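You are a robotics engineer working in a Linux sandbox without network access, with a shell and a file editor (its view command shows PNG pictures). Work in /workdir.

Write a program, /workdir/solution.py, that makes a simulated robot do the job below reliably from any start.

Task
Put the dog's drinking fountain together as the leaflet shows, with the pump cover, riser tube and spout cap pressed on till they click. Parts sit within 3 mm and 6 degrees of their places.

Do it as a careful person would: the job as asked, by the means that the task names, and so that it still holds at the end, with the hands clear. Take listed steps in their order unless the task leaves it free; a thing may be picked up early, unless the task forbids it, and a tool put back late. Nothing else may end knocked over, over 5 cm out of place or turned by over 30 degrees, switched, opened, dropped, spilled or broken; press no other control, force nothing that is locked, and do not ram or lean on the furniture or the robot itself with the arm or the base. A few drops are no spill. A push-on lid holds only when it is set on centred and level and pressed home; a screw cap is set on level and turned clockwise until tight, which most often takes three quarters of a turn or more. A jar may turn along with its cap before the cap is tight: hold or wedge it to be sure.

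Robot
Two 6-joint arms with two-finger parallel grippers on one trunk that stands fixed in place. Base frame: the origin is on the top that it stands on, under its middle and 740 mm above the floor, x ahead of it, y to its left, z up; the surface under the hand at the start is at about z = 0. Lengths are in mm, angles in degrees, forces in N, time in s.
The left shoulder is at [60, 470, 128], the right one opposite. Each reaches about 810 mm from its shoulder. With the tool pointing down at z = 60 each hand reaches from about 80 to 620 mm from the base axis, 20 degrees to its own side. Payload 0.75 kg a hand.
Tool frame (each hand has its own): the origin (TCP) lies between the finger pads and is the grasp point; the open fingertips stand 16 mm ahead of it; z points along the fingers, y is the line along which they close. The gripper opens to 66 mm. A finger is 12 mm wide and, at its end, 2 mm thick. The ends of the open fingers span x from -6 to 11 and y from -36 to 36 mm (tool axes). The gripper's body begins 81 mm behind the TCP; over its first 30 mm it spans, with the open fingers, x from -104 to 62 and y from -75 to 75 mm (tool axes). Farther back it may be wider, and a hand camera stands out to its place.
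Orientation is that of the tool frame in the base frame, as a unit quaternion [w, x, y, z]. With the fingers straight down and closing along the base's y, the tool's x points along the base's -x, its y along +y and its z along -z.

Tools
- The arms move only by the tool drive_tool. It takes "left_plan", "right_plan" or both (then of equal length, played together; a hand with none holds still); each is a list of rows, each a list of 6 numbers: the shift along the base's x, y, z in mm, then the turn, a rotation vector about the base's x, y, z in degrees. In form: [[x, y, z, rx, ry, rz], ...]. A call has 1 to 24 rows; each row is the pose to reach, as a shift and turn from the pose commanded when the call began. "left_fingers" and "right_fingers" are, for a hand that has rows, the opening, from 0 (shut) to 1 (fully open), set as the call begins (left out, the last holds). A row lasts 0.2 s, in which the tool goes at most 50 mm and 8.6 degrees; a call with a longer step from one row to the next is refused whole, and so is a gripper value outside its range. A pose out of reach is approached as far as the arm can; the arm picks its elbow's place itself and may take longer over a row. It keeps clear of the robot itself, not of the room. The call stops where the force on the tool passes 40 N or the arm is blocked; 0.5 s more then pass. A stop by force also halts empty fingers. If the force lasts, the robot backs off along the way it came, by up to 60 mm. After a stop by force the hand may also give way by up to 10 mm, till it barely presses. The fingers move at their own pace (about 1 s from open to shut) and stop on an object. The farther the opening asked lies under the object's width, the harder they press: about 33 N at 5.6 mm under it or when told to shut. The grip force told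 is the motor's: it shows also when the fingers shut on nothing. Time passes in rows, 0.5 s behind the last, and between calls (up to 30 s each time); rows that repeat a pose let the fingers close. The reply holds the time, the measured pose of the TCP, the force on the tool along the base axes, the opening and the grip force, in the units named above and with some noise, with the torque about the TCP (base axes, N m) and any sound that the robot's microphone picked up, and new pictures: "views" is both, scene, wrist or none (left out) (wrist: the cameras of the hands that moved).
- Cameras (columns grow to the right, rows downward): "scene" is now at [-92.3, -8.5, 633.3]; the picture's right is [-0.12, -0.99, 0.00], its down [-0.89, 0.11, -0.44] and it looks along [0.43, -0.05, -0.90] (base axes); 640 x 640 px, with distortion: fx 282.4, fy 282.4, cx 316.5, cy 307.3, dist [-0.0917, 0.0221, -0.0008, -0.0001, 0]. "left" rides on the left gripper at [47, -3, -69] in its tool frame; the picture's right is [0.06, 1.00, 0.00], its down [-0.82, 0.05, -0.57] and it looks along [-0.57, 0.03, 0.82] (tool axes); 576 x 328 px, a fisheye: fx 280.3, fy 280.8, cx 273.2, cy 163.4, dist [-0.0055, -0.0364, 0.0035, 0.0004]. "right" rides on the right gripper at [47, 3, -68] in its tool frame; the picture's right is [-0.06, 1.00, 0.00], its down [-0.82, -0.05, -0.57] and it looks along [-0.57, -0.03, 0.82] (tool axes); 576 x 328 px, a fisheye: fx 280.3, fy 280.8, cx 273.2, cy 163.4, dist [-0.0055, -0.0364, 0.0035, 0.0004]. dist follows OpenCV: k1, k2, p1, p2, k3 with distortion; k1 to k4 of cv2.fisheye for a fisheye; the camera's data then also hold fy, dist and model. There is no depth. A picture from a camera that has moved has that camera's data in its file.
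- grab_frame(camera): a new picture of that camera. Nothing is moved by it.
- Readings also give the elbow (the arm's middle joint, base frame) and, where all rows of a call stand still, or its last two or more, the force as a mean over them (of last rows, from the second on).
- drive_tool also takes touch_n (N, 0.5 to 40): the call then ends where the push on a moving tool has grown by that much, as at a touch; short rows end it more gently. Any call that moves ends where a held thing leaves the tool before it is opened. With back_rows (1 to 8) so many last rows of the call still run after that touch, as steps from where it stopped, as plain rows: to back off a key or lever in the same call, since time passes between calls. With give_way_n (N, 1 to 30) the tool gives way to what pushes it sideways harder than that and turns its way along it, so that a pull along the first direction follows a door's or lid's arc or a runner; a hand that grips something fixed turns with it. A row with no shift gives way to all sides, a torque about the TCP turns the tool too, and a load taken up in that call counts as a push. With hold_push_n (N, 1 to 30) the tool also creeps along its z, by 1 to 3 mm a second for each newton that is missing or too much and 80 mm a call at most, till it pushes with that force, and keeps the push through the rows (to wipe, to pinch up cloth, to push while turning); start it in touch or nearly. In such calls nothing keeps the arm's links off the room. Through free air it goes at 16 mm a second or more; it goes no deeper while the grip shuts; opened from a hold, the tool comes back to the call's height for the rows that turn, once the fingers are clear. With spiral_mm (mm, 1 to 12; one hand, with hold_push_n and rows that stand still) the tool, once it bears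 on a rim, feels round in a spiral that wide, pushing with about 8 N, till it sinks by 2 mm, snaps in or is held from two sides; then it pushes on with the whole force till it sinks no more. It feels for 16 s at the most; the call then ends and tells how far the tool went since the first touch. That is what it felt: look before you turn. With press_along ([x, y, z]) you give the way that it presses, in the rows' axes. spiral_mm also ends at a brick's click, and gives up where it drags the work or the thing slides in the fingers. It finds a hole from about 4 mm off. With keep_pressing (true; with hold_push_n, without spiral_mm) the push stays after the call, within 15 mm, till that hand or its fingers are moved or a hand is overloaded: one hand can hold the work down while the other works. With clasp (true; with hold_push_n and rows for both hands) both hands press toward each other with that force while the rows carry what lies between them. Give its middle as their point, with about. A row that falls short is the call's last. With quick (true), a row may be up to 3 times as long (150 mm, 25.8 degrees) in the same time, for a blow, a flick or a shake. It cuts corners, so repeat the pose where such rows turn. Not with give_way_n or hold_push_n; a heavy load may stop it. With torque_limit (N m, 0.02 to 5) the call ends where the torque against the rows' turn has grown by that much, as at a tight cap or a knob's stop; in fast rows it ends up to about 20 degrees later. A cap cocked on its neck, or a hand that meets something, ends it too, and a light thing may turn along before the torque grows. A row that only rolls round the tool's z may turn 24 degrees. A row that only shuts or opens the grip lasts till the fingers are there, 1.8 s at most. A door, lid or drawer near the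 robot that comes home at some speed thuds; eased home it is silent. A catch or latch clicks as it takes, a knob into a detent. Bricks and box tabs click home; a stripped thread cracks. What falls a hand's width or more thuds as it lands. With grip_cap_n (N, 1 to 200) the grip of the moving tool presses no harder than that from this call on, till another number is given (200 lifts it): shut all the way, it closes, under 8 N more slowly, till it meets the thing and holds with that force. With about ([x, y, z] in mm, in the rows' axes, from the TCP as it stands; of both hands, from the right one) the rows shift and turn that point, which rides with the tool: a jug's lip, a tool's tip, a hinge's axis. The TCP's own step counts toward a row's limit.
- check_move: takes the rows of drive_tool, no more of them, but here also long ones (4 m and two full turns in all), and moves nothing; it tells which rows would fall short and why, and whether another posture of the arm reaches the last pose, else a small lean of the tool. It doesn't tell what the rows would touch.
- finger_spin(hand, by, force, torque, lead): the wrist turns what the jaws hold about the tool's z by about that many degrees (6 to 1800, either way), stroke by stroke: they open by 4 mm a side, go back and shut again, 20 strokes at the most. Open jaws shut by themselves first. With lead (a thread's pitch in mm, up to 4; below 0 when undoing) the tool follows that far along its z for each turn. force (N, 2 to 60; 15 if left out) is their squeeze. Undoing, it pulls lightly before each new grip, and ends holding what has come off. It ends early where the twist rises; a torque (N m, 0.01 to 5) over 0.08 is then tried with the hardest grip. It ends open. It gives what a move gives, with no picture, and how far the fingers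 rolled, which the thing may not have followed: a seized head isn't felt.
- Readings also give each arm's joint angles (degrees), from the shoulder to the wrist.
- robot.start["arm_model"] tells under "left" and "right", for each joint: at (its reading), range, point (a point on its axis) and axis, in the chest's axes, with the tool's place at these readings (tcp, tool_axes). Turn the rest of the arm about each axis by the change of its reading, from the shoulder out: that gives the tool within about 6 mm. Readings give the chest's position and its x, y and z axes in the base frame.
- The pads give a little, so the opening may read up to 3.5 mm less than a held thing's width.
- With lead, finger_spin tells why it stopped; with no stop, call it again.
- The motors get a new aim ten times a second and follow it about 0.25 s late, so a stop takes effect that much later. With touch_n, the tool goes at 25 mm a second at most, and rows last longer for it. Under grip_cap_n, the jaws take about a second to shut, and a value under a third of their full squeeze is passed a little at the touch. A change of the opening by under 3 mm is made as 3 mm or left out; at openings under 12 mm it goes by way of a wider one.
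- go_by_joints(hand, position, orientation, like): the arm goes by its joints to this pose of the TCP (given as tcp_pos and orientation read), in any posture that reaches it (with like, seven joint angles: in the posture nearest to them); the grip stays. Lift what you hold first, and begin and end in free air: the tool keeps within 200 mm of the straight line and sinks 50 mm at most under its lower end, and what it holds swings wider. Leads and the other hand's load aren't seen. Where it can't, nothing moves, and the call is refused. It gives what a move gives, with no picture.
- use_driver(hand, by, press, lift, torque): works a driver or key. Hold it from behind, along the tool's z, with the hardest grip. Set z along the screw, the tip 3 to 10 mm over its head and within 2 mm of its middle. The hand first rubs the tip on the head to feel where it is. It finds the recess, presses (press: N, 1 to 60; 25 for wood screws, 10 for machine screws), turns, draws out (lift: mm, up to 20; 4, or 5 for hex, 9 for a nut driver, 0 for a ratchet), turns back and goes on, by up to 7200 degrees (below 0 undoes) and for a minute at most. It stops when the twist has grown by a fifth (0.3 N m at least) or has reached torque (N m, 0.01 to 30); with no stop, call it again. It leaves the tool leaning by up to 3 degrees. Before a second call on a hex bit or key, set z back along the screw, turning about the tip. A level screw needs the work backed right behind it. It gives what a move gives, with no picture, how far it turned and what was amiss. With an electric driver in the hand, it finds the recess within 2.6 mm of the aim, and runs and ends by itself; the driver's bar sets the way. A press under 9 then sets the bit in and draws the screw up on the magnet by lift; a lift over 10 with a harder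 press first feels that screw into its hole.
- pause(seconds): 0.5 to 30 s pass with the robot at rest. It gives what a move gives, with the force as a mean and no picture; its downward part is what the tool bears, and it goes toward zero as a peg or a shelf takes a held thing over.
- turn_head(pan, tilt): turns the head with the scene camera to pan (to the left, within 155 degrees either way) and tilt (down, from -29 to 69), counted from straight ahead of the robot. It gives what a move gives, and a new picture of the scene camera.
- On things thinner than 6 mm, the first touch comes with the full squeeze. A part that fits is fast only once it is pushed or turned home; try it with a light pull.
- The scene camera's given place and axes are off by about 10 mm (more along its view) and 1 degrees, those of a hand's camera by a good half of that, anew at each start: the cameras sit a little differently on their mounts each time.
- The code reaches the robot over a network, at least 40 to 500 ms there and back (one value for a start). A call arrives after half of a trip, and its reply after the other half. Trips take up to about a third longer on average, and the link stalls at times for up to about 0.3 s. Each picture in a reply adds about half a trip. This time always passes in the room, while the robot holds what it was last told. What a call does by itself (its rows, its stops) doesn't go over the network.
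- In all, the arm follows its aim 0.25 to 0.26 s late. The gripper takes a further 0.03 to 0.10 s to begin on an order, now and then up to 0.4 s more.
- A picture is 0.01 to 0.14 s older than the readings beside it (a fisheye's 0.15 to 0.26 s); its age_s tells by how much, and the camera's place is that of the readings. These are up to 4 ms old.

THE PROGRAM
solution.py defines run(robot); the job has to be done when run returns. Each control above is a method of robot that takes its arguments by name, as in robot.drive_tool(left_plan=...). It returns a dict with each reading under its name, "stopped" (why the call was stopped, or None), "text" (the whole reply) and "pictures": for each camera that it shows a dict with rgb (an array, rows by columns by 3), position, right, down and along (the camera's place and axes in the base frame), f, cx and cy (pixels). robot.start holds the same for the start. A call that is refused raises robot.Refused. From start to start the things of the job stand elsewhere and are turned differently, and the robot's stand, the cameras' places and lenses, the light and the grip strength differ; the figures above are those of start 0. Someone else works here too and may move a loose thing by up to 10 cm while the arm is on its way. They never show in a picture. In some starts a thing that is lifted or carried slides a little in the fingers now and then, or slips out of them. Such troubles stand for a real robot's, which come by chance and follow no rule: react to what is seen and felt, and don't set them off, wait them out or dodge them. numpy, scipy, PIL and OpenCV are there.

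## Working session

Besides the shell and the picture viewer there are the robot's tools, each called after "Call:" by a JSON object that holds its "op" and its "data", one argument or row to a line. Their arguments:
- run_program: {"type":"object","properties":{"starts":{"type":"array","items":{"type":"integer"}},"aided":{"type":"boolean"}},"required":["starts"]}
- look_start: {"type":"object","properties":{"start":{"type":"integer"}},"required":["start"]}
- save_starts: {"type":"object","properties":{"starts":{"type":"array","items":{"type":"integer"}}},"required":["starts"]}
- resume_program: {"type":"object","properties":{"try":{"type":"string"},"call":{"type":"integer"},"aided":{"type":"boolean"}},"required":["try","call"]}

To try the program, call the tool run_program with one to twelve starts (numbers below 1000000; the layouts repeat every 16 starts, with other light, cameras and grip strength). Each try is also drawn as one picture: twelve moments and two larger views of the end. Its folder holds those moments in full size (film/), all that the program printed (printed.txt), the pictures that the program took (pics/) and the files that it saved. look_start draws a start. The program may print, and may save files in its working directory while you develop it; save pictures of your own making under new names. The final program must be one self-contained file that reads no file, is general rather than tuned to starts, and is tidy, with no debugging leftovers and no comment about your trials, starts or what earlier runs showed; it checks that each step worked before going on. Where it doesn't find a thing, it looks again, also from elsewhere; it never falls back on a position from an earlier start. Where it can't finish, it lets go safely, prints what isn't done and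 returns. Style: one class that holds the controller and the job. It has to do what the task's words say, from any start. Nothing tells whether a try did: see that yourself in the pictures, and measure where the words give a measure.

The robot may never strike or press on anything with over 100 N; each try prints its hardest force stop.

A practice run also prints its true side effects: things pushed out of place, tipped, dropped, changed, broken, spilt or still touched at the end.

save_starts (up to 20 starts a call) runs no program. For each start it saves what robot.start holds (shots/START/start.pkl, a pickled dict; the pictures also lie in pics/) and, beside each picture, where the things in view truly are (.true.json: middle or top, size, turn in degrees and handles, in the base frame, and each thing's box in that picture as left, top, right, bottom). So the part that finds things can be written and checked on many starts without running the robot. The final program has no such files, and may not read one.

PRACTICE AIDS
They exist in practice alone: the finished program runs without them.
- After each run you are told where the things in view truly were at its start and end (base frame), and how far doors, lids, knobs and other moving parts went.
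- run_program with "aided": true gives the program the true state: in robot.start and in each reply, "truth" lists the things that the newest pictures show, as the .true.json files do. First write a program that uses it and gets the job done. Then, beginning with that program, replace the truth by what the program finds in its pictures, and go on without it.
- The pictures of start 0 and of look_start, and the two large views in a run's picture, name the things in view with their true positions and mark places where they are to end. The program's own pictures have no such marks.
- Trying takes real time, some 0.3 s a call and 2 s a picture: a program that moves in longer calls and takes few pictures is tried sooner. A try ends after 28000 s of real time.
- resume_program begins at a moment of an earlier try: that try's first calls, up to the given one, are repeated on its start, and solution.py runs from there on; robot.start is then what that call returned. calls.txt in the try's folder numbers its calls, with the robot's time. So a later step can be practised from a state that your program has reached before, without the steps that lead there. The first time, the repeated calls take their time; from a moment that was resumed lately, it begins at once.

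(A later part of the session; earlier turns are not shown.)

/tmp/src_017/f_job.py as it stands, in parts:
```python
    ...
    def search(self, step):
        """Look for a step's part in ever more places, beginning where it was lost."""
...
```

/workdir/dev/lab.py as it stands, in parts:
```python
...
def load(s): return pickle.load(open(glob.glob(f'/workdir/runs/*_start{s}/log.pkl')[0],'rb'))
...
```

Call:
{"op": "run_program", "data": {
  "starts": [2002,2004,2101,2203,2307,2409,2512,2618,2721,2830,2941,3055],
  "aided": true
}}

```text
start 2002: the program ran to its end; ended at 614 s after 266 calls; force stops 0; side effects: none; picture: runs/021_start2002/film.png
truly, at the start (base frame, mm): fountain basin middle [363.0, -105.0, 52.0], turned -93.0 degrees; fountain pump middle [149.0, -12.0, 22.0], turned 74.0 degrees; pump impeller middle [632.0, 94.0, 16.0], turned 170.0 degrees; foam sleeve middle [314.0, 61.0, 15.0], turned 19.0 degrees; filter tray middle [391.0, 248.0, 12.0], turned -90.0 degrees; carbon filter middle [356.0, -267.0, 9.0], turned 23.0 degrees; carbon filter middle [114.0, -194.0, 9.0], turned -95.0 degrees; steel lid middle [292.0, -467.0, 10.0], turned -121.0 degrees; pump cover middle [249.0, 264.0, 16.0], turned 151.0 degrees; riser tube middle [445.0, -267.0, 37.0], turned -103.0 degrees; spout cap middle [135.0, 122.0, 13.0], turned -64.0 degrees; leaflet middle [599.0, -182.0, 133.0], turned -86.0 degrees
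truly, at the end (base frame, mm): fountain basin middle [363.0, -105.0, 52.0], turned -93.0 degrees; fountain pump middle [78.0, -49.0, 22.0], turned 74.0 degrees; pump impeller middle [632.0, 94.0, 16.0], turned 170.0 degrees; foam sleeve middle [314.0, 61.0, 15.0], turned 19.0 degrees; filter tray middle [391.0, 248.0, 12.0], turned -90.0 degrees; carbon filter middle [356.0, -267.0, 9.0], turned 23.0 degrees; carbon filter middle [114.0, -194.0, 9.0], turned -95.0 degrees; steel lid middle [292.0, -467.0, 10.0], turned -121.0 degrees; pump cover middle [249.0, 264.0, 16.0], turned 151.0 degrees; riser tube middle [445.0, -267.0, 37.0], turned -103.0 degrees; spout cap middle [135.0, 122.0, 13.0], turned -64.0 degrees
Trouble with the pump: the pump is not where it was.
Trouble with the pump: the left hand has no clear way.
Trouble with the pump: the left hand has no clear way.
Trouble with the pump: the left hand has no clear way.
Trouble with the pump: the left hand has no clear way.
Trouble with the pump: the left hand has no clear way.
Trouble with the pump: the left hand has no clear way.
Trouble with the pump: the left hand has no clear way.
Trouble with the pump: the left hand has no clear way.
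Trouble with the pump: the left hand has no clear way.
Trouble with the pump: the left hand has no clear way.
Trouble with the pump: the left hand has no clear way.
Trouble with the pump: the left hand has no clear way.
Trouble with the pump: the left hand has no clear way.
Trouble with the pump: the left hand has no clear way.
Trouble with the pump: the left hand has no clear way.
Trouble with the pump: the left hand has no clear way.
Trouble with the pump: the left hand has no clear way.
Trouble with the pump: the left hand has no clear way.
Trouble with the pump: the left hand has no clear way.
Giving up: the pump could not be fitted.
Not fitted: pump, impeller, pump cover, foam sleeve, riser tube, filter tray, carbon filter, carbon filter, steel lid, spout cap.

start 2004: the program ran to its end; ended at 920 s after 627 calls; force stops 0; side effects: none; picture: runs/021_start2004/film.png
truly, at the start (base frame, mm): fountain basin middle [266.0, -100.0, 52.0], turned -91.0 degrees; fountain pump middle [458.0, -186.0, 22.0], turned -161.0 degrees; pump impeller middle [241.0, 226.0, 16.0], turned -178.0 degrees; foam sleeve middle [402.0, 91.0, 15.0], turned -62.0 degrees; filter tray middle [440.0, 256.0, 12.0], turned -81.0 degrees; carbon filter middle [429.0, -20.0, 9.0], turned 80.0 degrees; carbon filter middle [335.0, -275.0, 9.0], turned -119.0 degrees; steel lid middle [297.0, -472.0, 10.0], turned 98.0 degrees; pump cover middle [280.0, 59.0, 16.0], turned -53.0 degrees; riser tube middle [265.0, -315.0, 37.0], turned -103.0 degrees; spout cap middle [205.0, 150.0, 13.0], turned -165.0 degrees; leaflet middle [600.0, -138.0, 133.0], turned -90.0 degrees
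truly, at the end (base frame, mm): fountain basin middle [266.0, -100.0, 52.0], turned -91.0 degrees; steel lid middle [266.0, -99.0, 110.0], turned 159.0 degrees; spout cap middle [266.0, -100.0, 140.0], turned 142.0 degrees
Trouble with the carbon filter: the carbon filter is not where it was.
The fountain is put together.

start 2101: the program ran to its end; ended at 1121 s after 735 calls; force stops 0; side effects: none; picture: runs/021_start2101/film.png
truly, at the start (base frame, mm): fountain basin middle [286.0, -91.0, 52.0], turned -88.0 degrees; fountain pump middle [103.0, -64.0, 22.0], turned -104.0 degrees; pump impeller middle [133.0, 36.0, 16.0], turned 72.0 degrees; foam sleeve middle [457.0, -26.0, 15.0], turned -98.0 degrees; filter tray middle [438.0, 323.0, 12.0], turned -141.0 degrees; carbon filter middle [411.0, -387.0, 9.0], turned -26.0 degrees; carbon filter middle [277.0, -304.0, 9.0], turned -29.0 degrees; steel lid middle [340.0, -549.0, 10.0], turned 1.0 degrees; pump cover middle [287.0, 135.0, 16.0], turned -162.0 degrees; riser tube middle [371.0, -325.0, 37.0], turned -98.0 degrees; spout cap middle [66.0, 226.0, 13.0], turned -73.0 degrees; leaflet middle [605.0, -73.0, 133.0], turned -90.0 degrees
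truly, at the end (base frame, mm): fountain basin middle [286.0, -90.0, 52.0], turned -88.0 degrees; steel lid middle [287.0, -90.0, 110.0], turned 31.0 degrees; riser tube middle [287.0, -90.0, 102.0], turned -63.0 degrees; spout cap middle [287.0, -90.0, 140.0], turned -88.0 degrees
Trouble with the pump: the pump has slid in the fingers.
Trouble with the pump: the pump is not where it was.
Trouble with the foam sleeve: the foam sleeve is not where it was.
Trouble with the foam sleeve: the foam sleeve has slid in the fingers.
The fountain is put together.

start 2203: the program ran to its end; ended at 714 s after 487 calls; force stops 0; side effects: none; picture: runs/021_start2203/film.png
truly, at the start (base frame, mm): fountain basin middle [270.0, -20.0, 52.0], turned -172.0 degrees; fountain pump middle [205.0, 271.0, 22.0], turned -106.0 degrees; pump impeller middle [89.0, 146.0, 16.0], turned 100.0 degrees; foam sleeve middle [471.0, 62.0, 15.0], turned 16.0 degrees; filter tray middle [426.0, 398.0, 12.0], turned -146.0 degrees; carbon filter middle [149.0, -294.0, 9.0], turned 166.0 degrees; carbon filter middle [501.0, -170.0, 9.0], turned -9.0 degrees; steel lid middle [333.0, -492.0, 10.0], turned 68.0 degrees; pump cover middle [462.0, -21.0, 16.0], turned -4.0 degrees; riser tube middle [431.0, -89.0, 37.0], turned -83.0 degrees; spout cap middle [353.0, 182.0, 13.0], turned -173.0 degrees; leaflet middle [650.0, -87.0, 133.0], turned -88.0 degrees
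truly, at the end (base frame, mm): fountain basin middle [270.0, -20.0, 52.0], turned -172.0 degrees; steel lid middle [270.0, -20.0, 110.0], turned 83.0 degrees; spout cap middle [271.0, -20.0, 140.0], turned 166.0 degrees
The fountain is put together.

start 2307: the program ran to its end; ended at 885 s after 577 calls; force stops 0; side effects: none; picture: runs/021_start2307/film.png
truly, at the start (base frame, mm): fountain basin middle [349.0, -33.0, 52.0], turned -90.0 degrees; fountain pump middle [153.0, 89.0, 22.0], turned -132.0 degrees; pump impeller middle [158.0, 157.0, 16.0], turned 10.0 degrees; foam sleeve middle [435.0, 137.0, 15.0], turned -78.0 degrees; filter tray middle [469.0, 381.0, 12.0], turned -167.0 degrees; carbon filter middle [175.0, -183.0, 9.0], turned 94.0 degrees; carbon filter middle [505.0, -131.0, 9.0], turned 102.0 degrees; steel lid middle [273.0, -439.0, 10.0], turned -42.0 degrees; pump cover middle [154.0, 257.0, 16.0], turned -20.0 degrees; riser tube middle [319.0, -194.0, 37.0], turned -124.0 degrees; spout cap middle [268.0, 172.0, 13.0], turned 68.0 degrees; leaflet middle [654.0, -40.0, 133.0], turned -90.0 degrees
truly, at the end (base frame, mm): fountain basin middle [349.0, -33.0, 52.0], turned -90.0 degrees; steel lid middle [350.0, -34.0, 110.0], turned -54.0 degrees; riser tube middle [350.0, -34.0, 102.0], turned -133.0 degrees; spout cap middle [350.0, -34.0, 140.0], turned -7.0 degrees
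The fountain is put together.

start 2409: the program ran to its end; ended at 928 s after 620 calls; force stops 0; side effects: none; picture: runs/021_start2409/film.png
truly, at the start (base frame, mm): fountain basin middle [260.0, -126.0, 52.0], turned -91.0 degrees; fountain pump middle [130.0, 87.0, 22.0], turned 107.0 degrees; pump impeller middle [269.0, 28.0, 16.0], turned -54.0 degrees; foam sleeve middle [422.0, 0.0, 15.0], turned 104.0 degrees; filter tray middle [368.0, 173.0, 12.0], turned 1.0 degrees; carbon filter middle [186.0, -306.0, 9.0], turned 110.0 degrees; carbon filter middle [417.0, -156.0, 9.0], turned 11.0 degrees; steel lid middle [412.0, -468.0, 10.0], turned 162.0 degrees; pump cover middle [55.0, 172.0, 16.0], turned -111.0 degrees; riser tube middle [262.0, -265.0, 37.0], turned -67.0 degrees; spout cap middle [206.0, 204.0, 13.0], turned -149.0 degrees; leaflet middle [602.0, -85.0, 133.0], turned -89.0 degrees
truly, at the end (base frame, mm): fountain basin middle [260.0, -126.0, 52.0], turned -91.0 degrees; steel lid middle [260.0, -126.0, 110.0], turned -108.0 degrees; riser tube middle [260.0, -126.0, 102.0], turned -97.0 degrees; spout cap middle [260.0, -126.0, 140.0], turned 166.0 degrees
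Trouble with the foam sleeve: the foam sleeve has slid in the fingers.
The fountain is put together.

start 2512: the program ran to its end; ended at 689 s after 519 calls; force stops 0; side effects: none; picture: runs/021_start2512/film.png
truly, at the start (base frame, mm): fountain basin middle [284.0, -31.0, 52.0], turned -93.0 degrees; fountain pump middle [84.0, -21.0, 22.0], turned -89.0 degrees; pump impeller middle [110.0, 133.0, 16.0], turned 151.0 degrees; foam sleeve middle [449.0, 109.0, 15.0], turned 18.0 degrees; filter tray middle [491.0, 326.0, 12.0], turned 102.0 degrees; carbon filter middle [48.0, -130.0, 9.0], turned 98.0 degrees; carbon filter middle [450.0, -84.0, 9.0], turned -35.0 degrees; steel lid middle [286.0, -429.0, 10.0], turned 83.0 degrees; pump cover middle [358.0, -187.0, 16.0], turned -98.0 degrees; riser tube middle [421.0, -206.0, 37.0], turned -68.0 degrees; spout cap middle [111.0, 199.0, 13.0], turned 158.0 degrees; leaflet middle [606.0, -49.0, 133.0], turned -89.0 degrees
truly, at the end (base frame, mm): fountain basin middle [284.0, -31.0, 52.0], turned -93.0 degrees; steel lid middle [284.0, -31.0, 110.0], turned 139.0 degrees; spout cap middle [284.0, -31.0, 140.0], turned 173.0 degrees
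The fountain is put together.

start 2618: the program ran to its end; ended at 668 s after 493 calls; force stops 0; side effects: none; picture: runs/021_start2618/film.png
truly, at the start (base frame, mm): fountain basin middle [290.0, -33.0, 52.0], turned 77.0 degrees; fountain pump middle [289.0, 164.0, 22.0], turned -4.0 degrees; pump impeller middle [470.0, -52.0, 16.0], turned 138.0 degrees; foam sleeve middle [472.0, 30.0, 15.0], turned -77.0 degrees; filter tray middle [476.0, 348.0, 12.0], turned -86.0 degrees; carbon filter middle [473.0, -144.0, 9.0], turned 165.0 degrees; carbon filter middle [335.0, -207.0, 9.0], turned -91.0 degrees; steel lid middle [290.0, -403.0, 10.0], turned 51.0 degrees; pump cover middle [142.0, 226.0, 16.0], turned 139.0 degrees; riser tube middle [434.0, -207.0, 37.0], turned -73.0 degrees; spout cap middle [406.0, 205.0, 13.0], turned 71.0 degrees; leaflet middle [655.0, -55.0, 133.0], turned -90.0 degrees
truly, at the end (base frame, mm): fountain basin middle [290.0, -33.0, 52.0], turned 77.0 degrees; steel lid middle [290.0, -33.0, 110.0], turned 97.0 degrees; spout cap middle [290.0, -33.0, 140.0], turned 40.0 degrees
The fountain is put together.

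start 2721: the program ran to its end; ended at 724 s after 573 calls; force stops 0; side effects: none; picture: runs/021_start2721/film.png
truly, at the start (base frame, mm): fountain basin middle [335.0, -40.0, 52.0], turned -90.0 degrees; fountain pump middle [373.0, 146.0, 22.0], turned 104.0 degrees; pump impeller middle [486.0, -47.0, 16.0], turned 63.0 degrees; foam sleeve middle [490.0, 146.0, 15.0], turned -20.0 degrees; filter tray middle [430.0, 369.0, 12.0], turned 28.0 degrees; carbon filter middle [186.0, -270.0, 9.0], turned -154.0 degrees; carbon filter middle [287.0, -200.0, 9.0], turned 128.0 degrees; steel lid middle [367.0, -486.0, 10.0], turned 56.0 degrees; pump cover middle [231.0, 295.0, 16.0], turned 160.0 degrees; riser tube middle [511.0, -105.0, 37.0], turned -105.0 degrees; spout cap middle [154.0, 241.0, 13.0], turned 160.0 degrees; leaflet middle [651.0, -46.0, 133.0], turned -90.0 degrees
truly, at the end (base frame, mm): fountain basin middle [335.0, -40.0, 52.0], turned -90.0 degrees; steel lid middle [335.0, -40.0, 110.0], turned 75.0 degrees; spout cap middle [335.0, -41.0, 140.0], turned 115.0 degrees
The fountain is put together.

start 2830: the program ran to its end; ended at 846 s after 566 calls; force stops 0; side effects: none; picture: runs/021_start2830/film.png
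truly, at the start (base frame, mm): fountain basin middle [323.0, -94.0, 52.0], turned 177.0 degrees; fountain pump middle [207.0, 71.0, 22.0], turned -108.0 degrees; pump impeller middle [149.0, -93.0, 16.0], turned -136.0 degrees; foam sleeve middle [135.0, 5.0, 15.0], turned -93.0 degrees; filter tray middle [304.0, 252.0, 12.0], turned 91.0 degrees; carbon filter middle [231.0, -265.0, 9.0], turned -53.0 degrees; carbon filter middle [80.0, -126.0, 9.0], turned -13.0 degrees; steel lid middle [310.0, -458.0, 10.0], turned -94.0 degrees; pump cover middle [14.0, 100.0, 16.0], turned 145.0 degrees; riser tube middle [310.0, -240.0, 37.0], turned -103.0 degrees; spout cap middle [62.0, 236.0, 13.0], turned 70.0 degrees; leaflet middle [557.0, -83.0, 133.0], turned -90.0 degrees
truly, at the end (base frame, mm): fountain basin middle [323.0, -94.0, 52.0], turned 177.0 degrees; steel lid middle [323.0, -93.0, 110.0], turned -44.0 degrees; riser tube middle [323.0, -94.0, 102.0], turned -133.0 degrees; spout cap middle [323.0, -94.0, 140.0], turned 55.0 degrees
The fountain is put together.

start 2941: the program ran to its end; ended at 884 s after 653 calls; force stops 0; side effects: none; picture: runs/021_start2941/film.png
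truly, at the start (base frame, mm): fountain basin middle [335.0, -40.0, 52.0], turned -90.0 degrees; fountain pump middle [159.0, 151.0, 22.0], turned 31.0 degrees; pump impeller middle [233.0, 250.0, 16.0], turned -96.0 degrees; foam sleeve middle [492.0, 146.0, 15.0], turned 92.0 degrees; filter tray middle [497.0, 364.0, 12.0], turned 99.0 degrees; carbon filter middle [151.0, -55.0, 9.0], turned -170.0 degrees; carbon filter middle [503.0, -52.0, 9.0], turned -177.0 degrees; steel lid middle [312.0, -353.0, 10.0], turned -4.0 degrees; pump cover middle [328.0, 188.0, 16.0], turned 3.0 degrees; riser tube middle [491.0, -120.0, 37.0], turned -72.0 degrees; spout cap middle [413.0, 126.0, 13.0], turned 162.0 degrees; leaflet middle [656.0, -23.0, 133.0], turned -91.0 degrees
truly, at the end (base frame, mm): fountain basin middle [335.0, -40.0, 52.0], turned -90.0 degrees; steel lid middle [335.0, -41.0, 110.0], turned 25.0 degrees; spout cap middle [335.0, -40.0, 140.0], turned 36.0 degrees
The fountain is put together.

start 3055: the program ran to its end; ended at 953 s after 651 calls; force stops 0; side effects: none; picture: runs/021_start3055/film.png
truly, at the start (base frame, mm): fountain basin middle [285.0, -90.0, 52.0], turned -90.0 degrees; fountain pump middle [251.0, 97.0, 22.0], turned 116.0 degrees; pump impeller middle [144.0, 213.0, 16.0], turned 12.0 degrees; foam sleeve middle [414.0, 127.0, 15.0], turned -54.0 degrees; filter tray middle [497.0, 307.0, 12.0], turned -160.0 degrees; carbon filter middle [109.0, -80.0, 9.0], turned -179.0 degrees; carbon filter middle [221.0, -267.0, 9.0], turned 72.0 degrees; steel lid middle [359.0, -491.0, 10.0], turned -157.0 degrees; pump cover middle [435.0, -94.0, 16.0], turned 145.0 degrees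; riser tube middle [358.0, -229.0, 37.0], turned -79.0 degrees; spout cap middle [137.0, 91.0, 13.0], turned -34.0 degrees; leaflet middle [589.0, -102.0, 133.0], turned -94.0 degrees
truly, at the end (base frame, mm): fountain basin middle [285.0, -90.0, 52.0], turned -90.0 degrees; filter tray middle [285.0, -91.0, 87.0], turned 150.0 degrees; carbon filter middle [333.0, -117.0, 87.0], turned 156.0 degrees; steel lid middle [286.0, -90.0, 110.0], turned -153.0 degrees; riser tube middle [285.0, -90.0, 102.0], turned -128.0 degrees; spout cap middle [285.0, -90.0, 140.0], turned -55.0 degrees
Trouble with the foam sleeve: the foam sleeve slipped out of the fingers.
Trouble with the foam sleeve: the foam sleeve has slid in the fingers.
Trouble with the foam sleeve: the foam sleeve has slid in the fingers.
The fountain is put together.
```

```bash
cd /workdir; cut -c1-250 runs/021_start2002/mylog.txt | head -30; echo; sed -n '1,/state [0-9]* impeller/p' runs/021_start2101/mylog.txt | cut -c1-220; for r in 2101 2409 3055; do echo == $r; sed -n '/state [0-9]* foam/,/state [0-9]* riser/p' runs/021_start$r/mylog.txt | cut -c1-200; done
```

```text
[29] state 29 pump
[29] plan pump right tilts 0.0 0.0 yaws 80 50 roll 0.0 cost 0.0 
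[34] observe pump UNSEEN
[34] MISHAP the pump is not where it was
[50] inspect [151.7  -8.5   0. ] pump NONE true [ 81.1 -45.9   0.    0. ] []
[56] route gap -160.73 corners 3 [array([249.2, 470.1, 216.4]), array([151.6, -79.2, 140. ]), array([ 98.4, -51.4, 140. ])]
[56] MISHAP the left hand has no clear way
[73] inspect [151.7  -8.5   0. ] pump NONE true [ 81.1 -46.    0.    0. ] []
[87] inspect [ 80. -48.   0.] pump mid [ 79.4 -46.7  22. ] lean 0.0 head 0.0 true [ 81.1 -46.    0.    0. ] [((13.6), 0, 0), ((8.4), 141, 90), ((8.1), 141, 75)]
[87] plan pump left tilts -20.0 -20.0 yaws 325 280 roll 0.0 cost 4.43 relay [152.   0.   0.] lean 0
[92] route gap -150.65 corners 3 [array([248.7, 471.5, 216.7]), array([136.5, -81.4, 109.1]), array([ 85. , -50.6, 109.1])]
[92] MISHAP the left hand has no clear way
[99] plan pump left tilts -20.0 -20.0 yaws 325 280 roll 0.0 cost 4.43 relay [152.   0.   0.] lean 0
[102] route gap -150.03 corners 3 [array([249.2, 469.8, 221.4]), array([136.5, -81.4, 109.1]), array([ 85. , -50.6, 109.1])]
[102] MISHAP the left hand has no clear way
[109] plan pump left tilts -20.0 -20.0 yaws 325 280 roll 0.0 cost 4.43 relay [152.   0.   0.] lean 0
[112] route gap -149.21 corners 3 [array([250.9, 469.4, 218.5]), array([136.5, -81.4, 109.1]), array([ 85. , -50.6, 109.1])]
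[112] MISHAP the left hand has no clear way
[119] plan pump left tilts -20.0 -20.0 yaws 325 280 roll 0.0 cost 4.43 relay [152.   0.   0.] lean 0
[122] route gap -149.73 corners 3 [array([249.8, 469.6, 222.1]), array([136.5, -81.4, 106.5]), array([ 85. , -50.6, 106.5])]
[122] MISHAP the left hand has no clear way
[129] plan pump left tilts -20.0 -20.0 yaws 325 280 roll 0.0 cost 4.43 relay [152.   0.   0.] lean 0
[132] route gap -145.82 corners 3 [array([250.3, 470.2, 218.6]), array([136.5, -81.4, 106.5]), array([ 85. , -50.6, 106.5])]
[132] MISHAP the left hand has no clear way
[139] plan pump left tilts -20.0 -20.0 yaws 325 280 roll 0.0 cost 4.43 relay [152.   0.   0.] lean 0
[142] route gap -146.59 corners 3 [array([250. , 470.5, 221.5]), array([136.5, -81.4, 106.5]), array([ 85. , -50.6, 106.5])]
[142] MISHAP the left hand has no clear way
[149] plan pump left tilts -20.0 -20.0 yaws 325 280 roll 0.0 cost 4.43 relay [152.   0.   0.] lean 0
[152] route gap -149.02 corners 3 [array([250.5, 470.4, 217.6]), array([136.5, -81.4, 106.5]), array([ 85. , -50.6, 106.5])]
[152] MISHAP the left hand has no clear way

[29] state 29 pump
[29] plan pump right tilts 0.0 0.0 yaws 20 60 roll 0.0 cost 1.11 
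[30] route gap 23.32 corners 3 [array([ 241. , -465.2,  219.4]), array([156.9, -88.6, 140. ]), array([104.6, -59.1, 140. ])]
[39] grip [-0.6  2.9 -1.4] 39.2
[41] load sup 0.7 chi 9.97 SLID [ -0.3   0.2 -14.8] [ 0.2 -0.2]
[50] MISHAP the pump has slid in the fingers
[53] route gap 24.74 corners 3 [array([105.5, -59.6, 198.9]), array([157.8, -89.1, 198.9]), array([ 273.8, -112.4,  223.8])]
[60] route gap 31.84 corners 3 [array([ 94.4, -98.5, 230. ]), array([212.5, -33.4, 209.7]), array([113.8, -55.4, 230. ])]
[65] inspect [102.2 -59.5   0. ] pump mid [101.1 -63.4  20.6] lean 178.0 head -129.26 true [101.7 -63.1   0.    0. ] [((15.0), 180, 0), ((12.3), 0, 0)]
[65] plan pump right tilts 45.0 -45.0 yaws 60 120 roll 0.0 cost 29.06 relay [ 109.5 -221.8   20. ] lean 90
[66] route gap 26.43 corners 3 [array([113. , -58.8, 158. ]), array([ 146.2, -104.8,  158. ]), array([ 97.4, -69.8, 158. ])]
[71] observe pump 0.61 [ 1.6  2.7 -2.8]
[77] observe pump UNSEEN
[77] MISHAP the pump is not where it was
[79] route gap 31.54 corners 3 [array([ 99. , -71.1, 199. ]), array([ 147.7, -106.1,  199. ]), array([ 287. , -114.7,  223.8])]
[91] inspect [102.1 -62.    0. ] pump mid [102.2 -61.3  22. ] lean 0.0 head 0.0 true [101.7 -63.    0.    0. ] [((14.3), 0, 0), ((10.9), 180, 0), ((5.5), 141, 135)]
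[96] route gap 19.66 corners 3 [array([252.4, 484.2, 222.2]), array([160.2, -85.2, 140. ]), array([107.3, -57. , 140. ])]
[101] route gap 19.86 corners 3 [array([106.6, -56.1, 140. ]), array([159.7, -84.1, 140. ]), array([111. , -67.3, 140. ])]
[106] inspect [104. -64.   0.] pump mid [100.8 -62.   22. ] lean 0.0 head 0.0 true [101.7 -63.    0.    0. ] [((19.4), 0, 0), ((14.1), 180, 0), ((10.0), 141, -105), ((9.9), 141, -135), ((9.7), 141, -150)]
[106] plan pump right tilts 0.0 0.0 yaws 15 60 roll 0.0 cost 1.03 
[111] route gap 26.14 corners 3 [array([ 248.6, -471.7,  216.4]), array([154.8, -92.1, 140. ]), array([103.2, -61.4, 140. ])]
[123] grip [ 0.8  0.1 -1.7] 39.2
[125] route gap 26.61 corners 3 [array([104.8, -62.9, 181.4]), array([156.2, -93.8, 181.4]), array([286.2, -86.3, 181.4])]
[138] aimed [-0.4 -0.2 12.4] true [ 1.   1.  12.3  0. ] Fz 3.5 true-est [ 1.2  1.1 -0.2]
[140] down [-0.5  0.2  7.3] true [1.  1.  6.3 0. ] Fz 14.7
[142] down [-1.9 -1.4  0.7] true [0.  0.  0.3 0. ] Fz 9.7
[142] rests [-1.9 -1.4  0.7] true [0.  0.  0.3 0. ] Fz 9.7
[146] placed pump UNSEEN col 0.96 true [0.  0.  0.3 0. ]
[155] tips [-0.3 -0.5  2.4] 15.1
[158] placed pump [-0.9  1.   0.2] lean 2.6 sup 0.49 col 0.96 true [0.  0.  0.3 0. ]
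[158] state 158 impeller
== 2101
[292] state 292 foam sleeve
[292] plan foam sleeve right tilts 10.0 10.0 yaws 60 60 roll 0.0 cost 10.73 
[297] observe foam sleeve UNSEEN
[297] MISHAP the foam sleeve is not where it was
[313] inspect [457.8 -26.6   0. ] foam sleeve NONE true [434.2 -97.1   0.    0. ] []
[327] inspect [436. -92.   0.] foam sleeve mid [434.  -98.4  15. ] lean 0.0 head 0.0 true [434.2 -97.1   0.    0. ] [((13.5), 0, 0), ((12.9), 180, 0)]
[327] plan foam sleeve right tilts 10.0 10.0 yaws 170 60 roll 0.0 cost 6.34 
[339]   !! drive_tool {'stopped': 'stopped in row 2 (right hand): the held thing left the tool; the commanded pose is now the measured one', 'stopped in row 2 (right hand)': 'the held thing left the t
[339] grip [ 0.1 -2.4 -3.4] 56.7
[341] load sup 0.45 chi 12.18 SLID [ -0.7  -0.1 -15. ] [-0.7  0.1]
[347] MISHAP the foam sleeve has slid in the fingers
[362] inspect [ 434.9 -102.     0. ] foam sleeve mid [433.5 -99.7  15. ] lean 0.0 head 0.0 true [434.3 -99.1   0.    0. ] [((13.3), 0, 0), ((13.1), 180, 0)]
[362] plan foam sleeve right tilts 10.0 10.0 yaws 170 60 roll 0.0 cost 6.4 
[374] grip [ 0.2 -1.3 -0.9] 54.0
[391] aimed [-0.8 -0.5 47.6] true [ 0.  0. 48.  0.] Fz 2.4 true-est [ 1.   0.4 -0.1]
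[396]   !! drive_tool {'stopped': 'stopped in row 1 (right hand): the held thing left the tool; the commanded pose is now the measured one', 'stopped in row 1 (right hand)': 'the held thing left the t
[396] down [ 0.5  0.5 37. ] true [ 1.  2. 37. 11.] Fz 4.2
[396] rests [ 0.5  0.5 37. ] true [ 1.  2. 37. 11.] Fz 4.2
[400] placed foam sleeve [-0.5  3.4 -3.1] lean 4.43 sup 0.47 col 0.2 true [ 0.  3. 31. 13.]
[410] tips [ 0.9  1.7 32.6] 16.0
[427] tips [-0.9 -0.4  0.2] 2.9
[430] placed foam sleeve [-2.   0.3  1.1] lean 5.46 sup 0.7 col 0.82 true [1. 0. 0. 0.]
[430] state 430 riser tube
== 2409
[242] state 242 foam sleeve
[242] plan foam sleeve right tilts 10.0 10.0 yaws 45 60 roll 0.0 cost 1.79 
[256]   !! drive_tool {'stopped': 'stopped in row 2 (right hand): the held thing left the tool; the commanded pose is now the measured one', 'stopped in row 2 (right hand)': 'the held thing left the t
[256] grip [-3.5  1.3 -1.6] 56.6
[258] load sup 0.72 chi 9.87 SLID [ -0.1   0.1 -13.8] [-2.2 -0.2]
[266] MISHAP the foam sleeve has slid in the fingers
[278] inspect [428.9   2.    0. ] foam sleeve mid [428.8   1.6  15. ] lean 0.0 head 0.0 true [428.7   1.6  -0.    0. ] [((21.5), 0, 0), ((21.2), 180, 0)]
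[278] plan foam sleeve right tilts 10.0 10.0 yaws 50 60 roll 0.0 cost 1.78 
[291]   !! drive_tool {'stopped': 'stopped in row 2 (right hand): the held thing left the tool; the commanded pose is now the measured one', 'stopped in row 2 (right hand)': 'the held thing left the t
[291] grip [-3.2 -1.   1.7] 55.5
[306] aimed [ 0.4 -0.3 52.3] true [ 0. -1. 53.  0.] Fz 3.2 true-est [-0.3 -0.8  1. ]
[310] down [ 0.9  0.4 35.8] true [ 0. -1. 36.  5.] Fz 4.6
[310] rests [ 0.9  0.4 35.8] true [ 0. -1. 36.  5.] Fz 4.6
[314] placed foam sleeve [-0.4 -0.1  0.1] lean 0.77 sup 0.8 col 0.67 true [0. 1. 0. 0.]
[314] state 314 riser tube
== 3055
[196] state 196 foam sleeve
[196] plan foam sleeve left tilts 15.0 15.0 yaws 315 290 roll 0.0 cost 6.06 
[214]   !! drive_tool {'stopped': 'stopped in row 2 (left hand): the held thing left the tool; the commanded pose is now the measured one', 'stopped in row 2 (left hand)': 'the held thing left the too
[214] grip [-0.5  0.3 -0.6] 56.6
[220] load unseen (np.float64(0.36272040302267), np.float64(0.0))
[220] MISHAP the foam sleeve slipped out of the fingers
[236] inspect [288.3 -85.    5.7] foam sleeve NONE true [415.5 132.4  -0.    0. ] []
[245] inspect [287.5 -84.6   5.7] foam sleeve NONE true [415.5 132.4  -0.    0. ] []
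[258] inspect [420. 136.   0.] foam sleeve mid [413.2 134.6  15. ] lean 0.0 head 0.0 true [415.5 132.4  -0.    0. ] [((22.1), 0, 0), ((16.8), 180, 0), ((5.1), 90, -75), ((3.1), 90, -60), ((2.4), 90, -
[258] plan foam sleeve left tilts 15.0 15.0 yaws 315 290 roll 0.0 cost 6.06 
[273] grip [-1.9  1.1 -1.7] 55.7
[275] load sup 0.46 chi 2.85 SLID [0.2 0.  7.3] [-0.   0.2]
[288] MISHAP the foam sleeve has slid in the fingers
[305] inspect [412.4 134.    0. ] foam sleeve mid [411.  135.1  15. ] lean 0.0 head 0.0 true [413.5 133.4  -0.    0. ] [((19.0), 0, 0), ((15.0), 180, 0), ((3.5), 90, 0), ((2.8), 90, 180)]
[305] plan foam sleeve left tilts 15.0 15.0 yaws 315 290 roll 0.0 cost 6.06 
[321]   !! drive_tool {'stopped': 'stopped in row 2 (left hand): the held thing left the tool; the commanded pose is now the measured one', 'stopped in row 2 (left hand)': 'the held thing left the too
[321] grip [-1.   0.4 -0.8] 56.6
[323] load sup 0.82 chi 13.74 SLID [ -0.6   0.  -15.8] [-1.1  0.1]
[329] MISHAP the foam sleeve has slid in the fingers
[346] inspect [412.3 133.8   0. ] foam sleeve mid [412.4 133.2  15. ] lean 0.0 head 0.0 true [414.5 131.3  -0.    0. ] [((20.1), 0, 0), ((14.4), 180, 0)]
[346] plan foam sleeve left tilts 15.0 15.0 yaws 315 290 roll 0.0 cost 6.06 
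[361] grip [ 0.2 -0.4 -0.6] 54.1
[377] aimed [-0.5 -0.6 50.4] true [ 0. -1. 49.  1.] Fz -2.3 true-est [ 0.3  0.  -1.5]
[388] down [ 0.2 -1.2 35.9] true [ 0. -1. 41.  5.] Fz 11.6
[388] rests [ 0.2 -1.2 35.9] true [ 0. -1. 41.  5.] Fz 11.6
[392] placed foam sleeve [-0.3 -0.1  0.2] lean 0.7 sup 0.88 col 0.75 true [0. 0. 0. 0.]
[392] state 392 riser tube
```

```bash
cd /workdir; python3 - <<'EOF'
import pickle,numpy as np,glob,re
np.set_printoptions(suppress=True,precision=1,linewidth=250)
for d in sorted(glob.glob('runs/01[5-9]_*')+glob.glob('runs/021_*')):
    try: txt=open(d+'/mylog.txt').read()
    except: continue
    m=re.search(r'state \d+ foam sleeve(.*?)(state \d+ riser|$)',txt,re.S)
    if not m: continue
    start,calls=pickle.load(open(d+'/log.pkl','rb'))
    parts=re.split(r'\n(?=\[\d+\] plan)',m.group(1))
    for p in parts:
        g=re.search(r'\[(\d+)\] grip',p)
        if not g: continue
        n=int(g.group(1)); hand=re.search(r'plan foam sleeve (\w+) tilts (\S+)',p); h=hand.group(1)
        o=' '.join(f"{calls[k-1][2][h+'_opening']:.1f}/{calls[k-1][2][h+'_grip_force']:.1f}{'!' if calls[k-1][2]['stopped'] else ''}" for k in (n,n+1,n+2,min(n+8,len(calls))))
        r=re.search(r'rests.*true (\[.*?\]) Fz (\S+)',p); pl=re.search(r'placed.*true (\[.*?\])',p); mi=re.search(r'MISHAP (.*)',p)
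        print(d[5:],n,h[0],hand.group(2),o,'|','relay' if 'relay' in p else '',r and r.groups() or '',pl and 'JAM'*(float(pl.group(1).strip('[]').split()[2])>3) or '',mi and mi.group(1) or '')
EOF
```

```text
015_start37 216 r 10.0 54.3/1.0! 54.3/0.8 54.3/1.0 54.3/0.6 |  ('[-1.  0. 35.  5.]', '6.0')  
015_start43 194 l 0.0 54.7/1.4! 54.7/1.2 54.7/0.8 54.7/0.5 |  ('[-1.  1. 34.  4.]', '5.3')  
015_start45 253 l 10.0 54.5/1.2! 54.4/0.4 54.6/0.8 54.2/0.3 |  ('[ 0.  1. 32.  3.]', '-0.4')  
015_start48 232 l 0.0 54.7/0.9! 54.7/1.1 54.7/1.4 54.7/0.7 |  ('[-1.  0. 33.  4.]', '6.3')  
016_start51 277 l 10.0 55.6/0.7 55.6/0.5! 55.6/0.0 55.6/0.0 |  ('[ 0.  0. 31.  7.]', '2.7')  
016_start55 257 r 5.0 55.5/0.7! 55.5/1.0 55.5/0.4 55.5/1.0 |  ('[ 1.  1. 35.  2.]', '4.1')  
017_start65 195 l 10.0 54.6/0.4! 54.6/0.7 54.6/1.1 54.6/0.0 |  ('[-2.  1. 36.  4.]', '-0.7')  
017_start70 251 l 10.0 54.6/0.5! 54.6/0.8 54.6/1.4 54.6/0.6 | relay   
017_start70 284 r 0.0 54.6/0.5! 54.6/0.4 54.6/0.6 54.6/0.7 |  ('[-2.  1. 37.  9.]', '11.7')  
017_start72 257 l 10.0 54.4/0.7! 54.4/0.8 54.4/0.6 54.4/0.8 |  ('[-1.  0. 34.  3.]', '4.5')  
017_start73 251 r 10.0 54.7/1.0! 54.7/0.8 54.7/0.5 54.7/0.3 |  ('[-1.  0. 38.  4.]', '6.6')  
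017_start74 187 l 10.0 54.7/1.8! 54.7/1.4 54.7/1.3 54.7/1.2 |  ('[-1.  0. 36.  4.]', '3.9')  
017_start76 1420 l 0.0 54.0/0.3 54.0/0.8 54.0/0.8 54.0/0.9 | relay   
017_start76 1455 r 0.0 55.6/1.2! 55.6/1.1 55.6/0.6 55.6/0.7 |  ('[ 1.  2. 31.  9.]', '6.7')  
017_start78 219 r 0.0 54.6/1.0! 54.6/1.3 54.6/0.4 54.6/0.8 |  ('[-1.  0. 36.  5.]', '4.2')  
017_start79 254 l 15.0 56.7/8.8 55.8/1.1! 55.8/0.1 55.8/1.3 |  ('[ 0. -2. 31. 10.]', '10.7') JAM the foam sleeve does not sit in its place
017_start79 317 r 0.0 54.9/29.9! 54.9/29.3 54.6/29.0 65.7/0.0 |    the foam sleeve slipped out of the fingers
019_start82 293 l 10.0 54.1/0.2 54.1/0.6 54.1/0.3 54.1/0.1 | relay   
019_start82 328 r 0.0 54.4/1.0! 54.4/0.4 54.4/0.2 54.4/0.4 |  ('[-1.  1. 34.  8.]', '6.6')  
019_start83 219 l 10.0 54.6/0.4! 54.6/0.2 54.6/0.1 54.7/0.9 |  ('[ 1. -1. 39.  0.]', '3.4')  
019_start84 276 l 0.0 55.7/6.3 53.9/0.5 53.9/0.9 53.9/0.3 | relay   
019_start84 309 r 0.0 56.0/0.4! 55.8/0.1 55.8/0.0 55.7/0.1 |  ('[ 1.  2. 28.  7.]', '15.1')  
019_start85 207 r 5.0 54.9/0.8! 54.9/0.4 54.9/0.4 54.9/1.1 |  ('[-2. -2. 31. 13.]', '6.4') JAM 
019_start87 220 r 5.0 55.0/1.4! 54.7/0.8 54.7/0.9 54.7/1.1 |  ('[ 1.  2. 32. 11.]', '7.0') JAM 
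019_start91 188 l 5.0 54.7/0.1! 54.7/0.1 54.7/0.7 54.7/0.8 |  ('[ 0.  0. 36.  5.]', '5.0')  
019_start93 244 l 10.0 54.2/0.8! 54.2/0.7 54.2/0.6 54.2/0.6 |  ('[ 0.  1. 38.  0.]', '4.1')  
019_start96 222 l 0.0 54.9/0.5! 55.5/0.9 55.5/0.6 55.5/1.2 |  ('[ 1. -1. 32.  7.]', '5.2')  
021_start2004 243 l 0.0 54.8/1.1! 54.6/0.6 54.6/0.9 54.6/0.6 | relay   
021_start2004 279 r 0.0 54.6/0.6! 54.6/0.6 54.6/0.6 54.6/0.2 |  ('[-1.  1. 34.  4.]', '4.9')  
021_start2101 339 r 10.0 56.7/0.1! 55.9/0.8 55.6/0.7 65.6/0.0 |    the foam sleeve has slid in the fingers
021_start2101 374 r 10.0 54.0/0.5 54.0/0.5 54.0/0.8 54.0/0.3 |  ('[ 1.  2. 37. 11.]', '4.2') JAM 
021_start2203 186 l 5.0 55.2/0.3! 55.5/1.0 55.5/0.3 55.5/0.5 |  ('[ 0.  1. 36.  1.]', '3.0')  
021_start2307 229 l 10.0 54.6/0.5! 54.6/0.1 54.6/1.0 54.6/0.7 |  ('[ 0.  0. 36.  3.]', '2.9')  
021_start2409 256 r 10.0 56.6/0.0! 55.5/0.9 55.5/1.5 55.5/1.3 |    the foam sleeve has slid in the fingers
021_start2409 291 r 10.0 55.5/0.0! 55.5/0.8 55.5/0.7 55.5/0.8 |  ('[ 0. -1. 36.  5.]', '4.6')  
021_start2512 227 l 0.0 54.7/0.4! 54.7/0.6 54.7/0.5 54.7/0.7 |  ('[ 0.  0. 34.  5.]', '4.0')  
021_start2618 190 l 10.0 54.2/0.5! 54.2/0.1 54.2/0.6 54.2/0.5 |  ('[-2.  0. 35.  5.]', '2.5')  
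021_start2721 189 l 10.0 54.3/0.3! 54.3/0.9 54.3/0.1 54.3/0.4 |  ('[ 0.  1. 44.  1.]', '3.4') JAM 
021_start2830 223 r 0.0 54.4/0.9! 54.8/1.4 54.4/0.3 54.4/0.8 |  ('[ 0.  0. 37.  1.]', '5.0')  
021_start2941 273 l 10.0 53.0/0.7! 56.2/1.5 56.2/1.2 56.2/2.0 |  ('[ 1. -1. 29.  6.]', '3.7')  
021_start3055 214 l 15.0 56.6/0.0! 56.0/0.8 56.0/0.0 56.0/0.1 |    the foam sleeve slipped out of the fingers
021_start3055 273 l 15.0 55.7/6.2 55.7/0.5 55.7/0.7 55.4/1.0 |    the foam sleeve has slid in the fingers
021_start3055 321 l 15.0 56.6/0.0! 56.0/0.5 56.0/0.6 65.9/0.1 |    the foam sleeve has slid in the fingers
021_start3055 361 l 15.0 54.1/0.7 54.1/1.2 54.1/1.1 54.1/1.6 |  ('[ 0. -1. 41.  5.]', '11.6')  
```

```bash
cd /workdir && cp dev/final_A.py solution.py && md5sum solution.py && wc -l src/* && cat dev/build.sh
```

```text
0c96c0f801822006c0eacb64f8803b67  solution.py
   107 src/a_kit.py
   158 src/b_kin.py
   314 src/c_vision.py
   459 src/d_map.py
   405 src/e_motion.py
   455 src/f_job.py
   110 src/z_dev.py
  2008 total
#!/bin/bash
cd /workdir/src
if [ "$1" = final ]; then cat [a-f]_*.py | grep -v '^ *self\.note(' > ../solution.py
else cat [a-f]_*.py z_dev.py $1 > ../solution.py; fi
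cd ..; python3 -c "import ast;ast.parse(open('solution.py').read())" && wc -l solution.py
```

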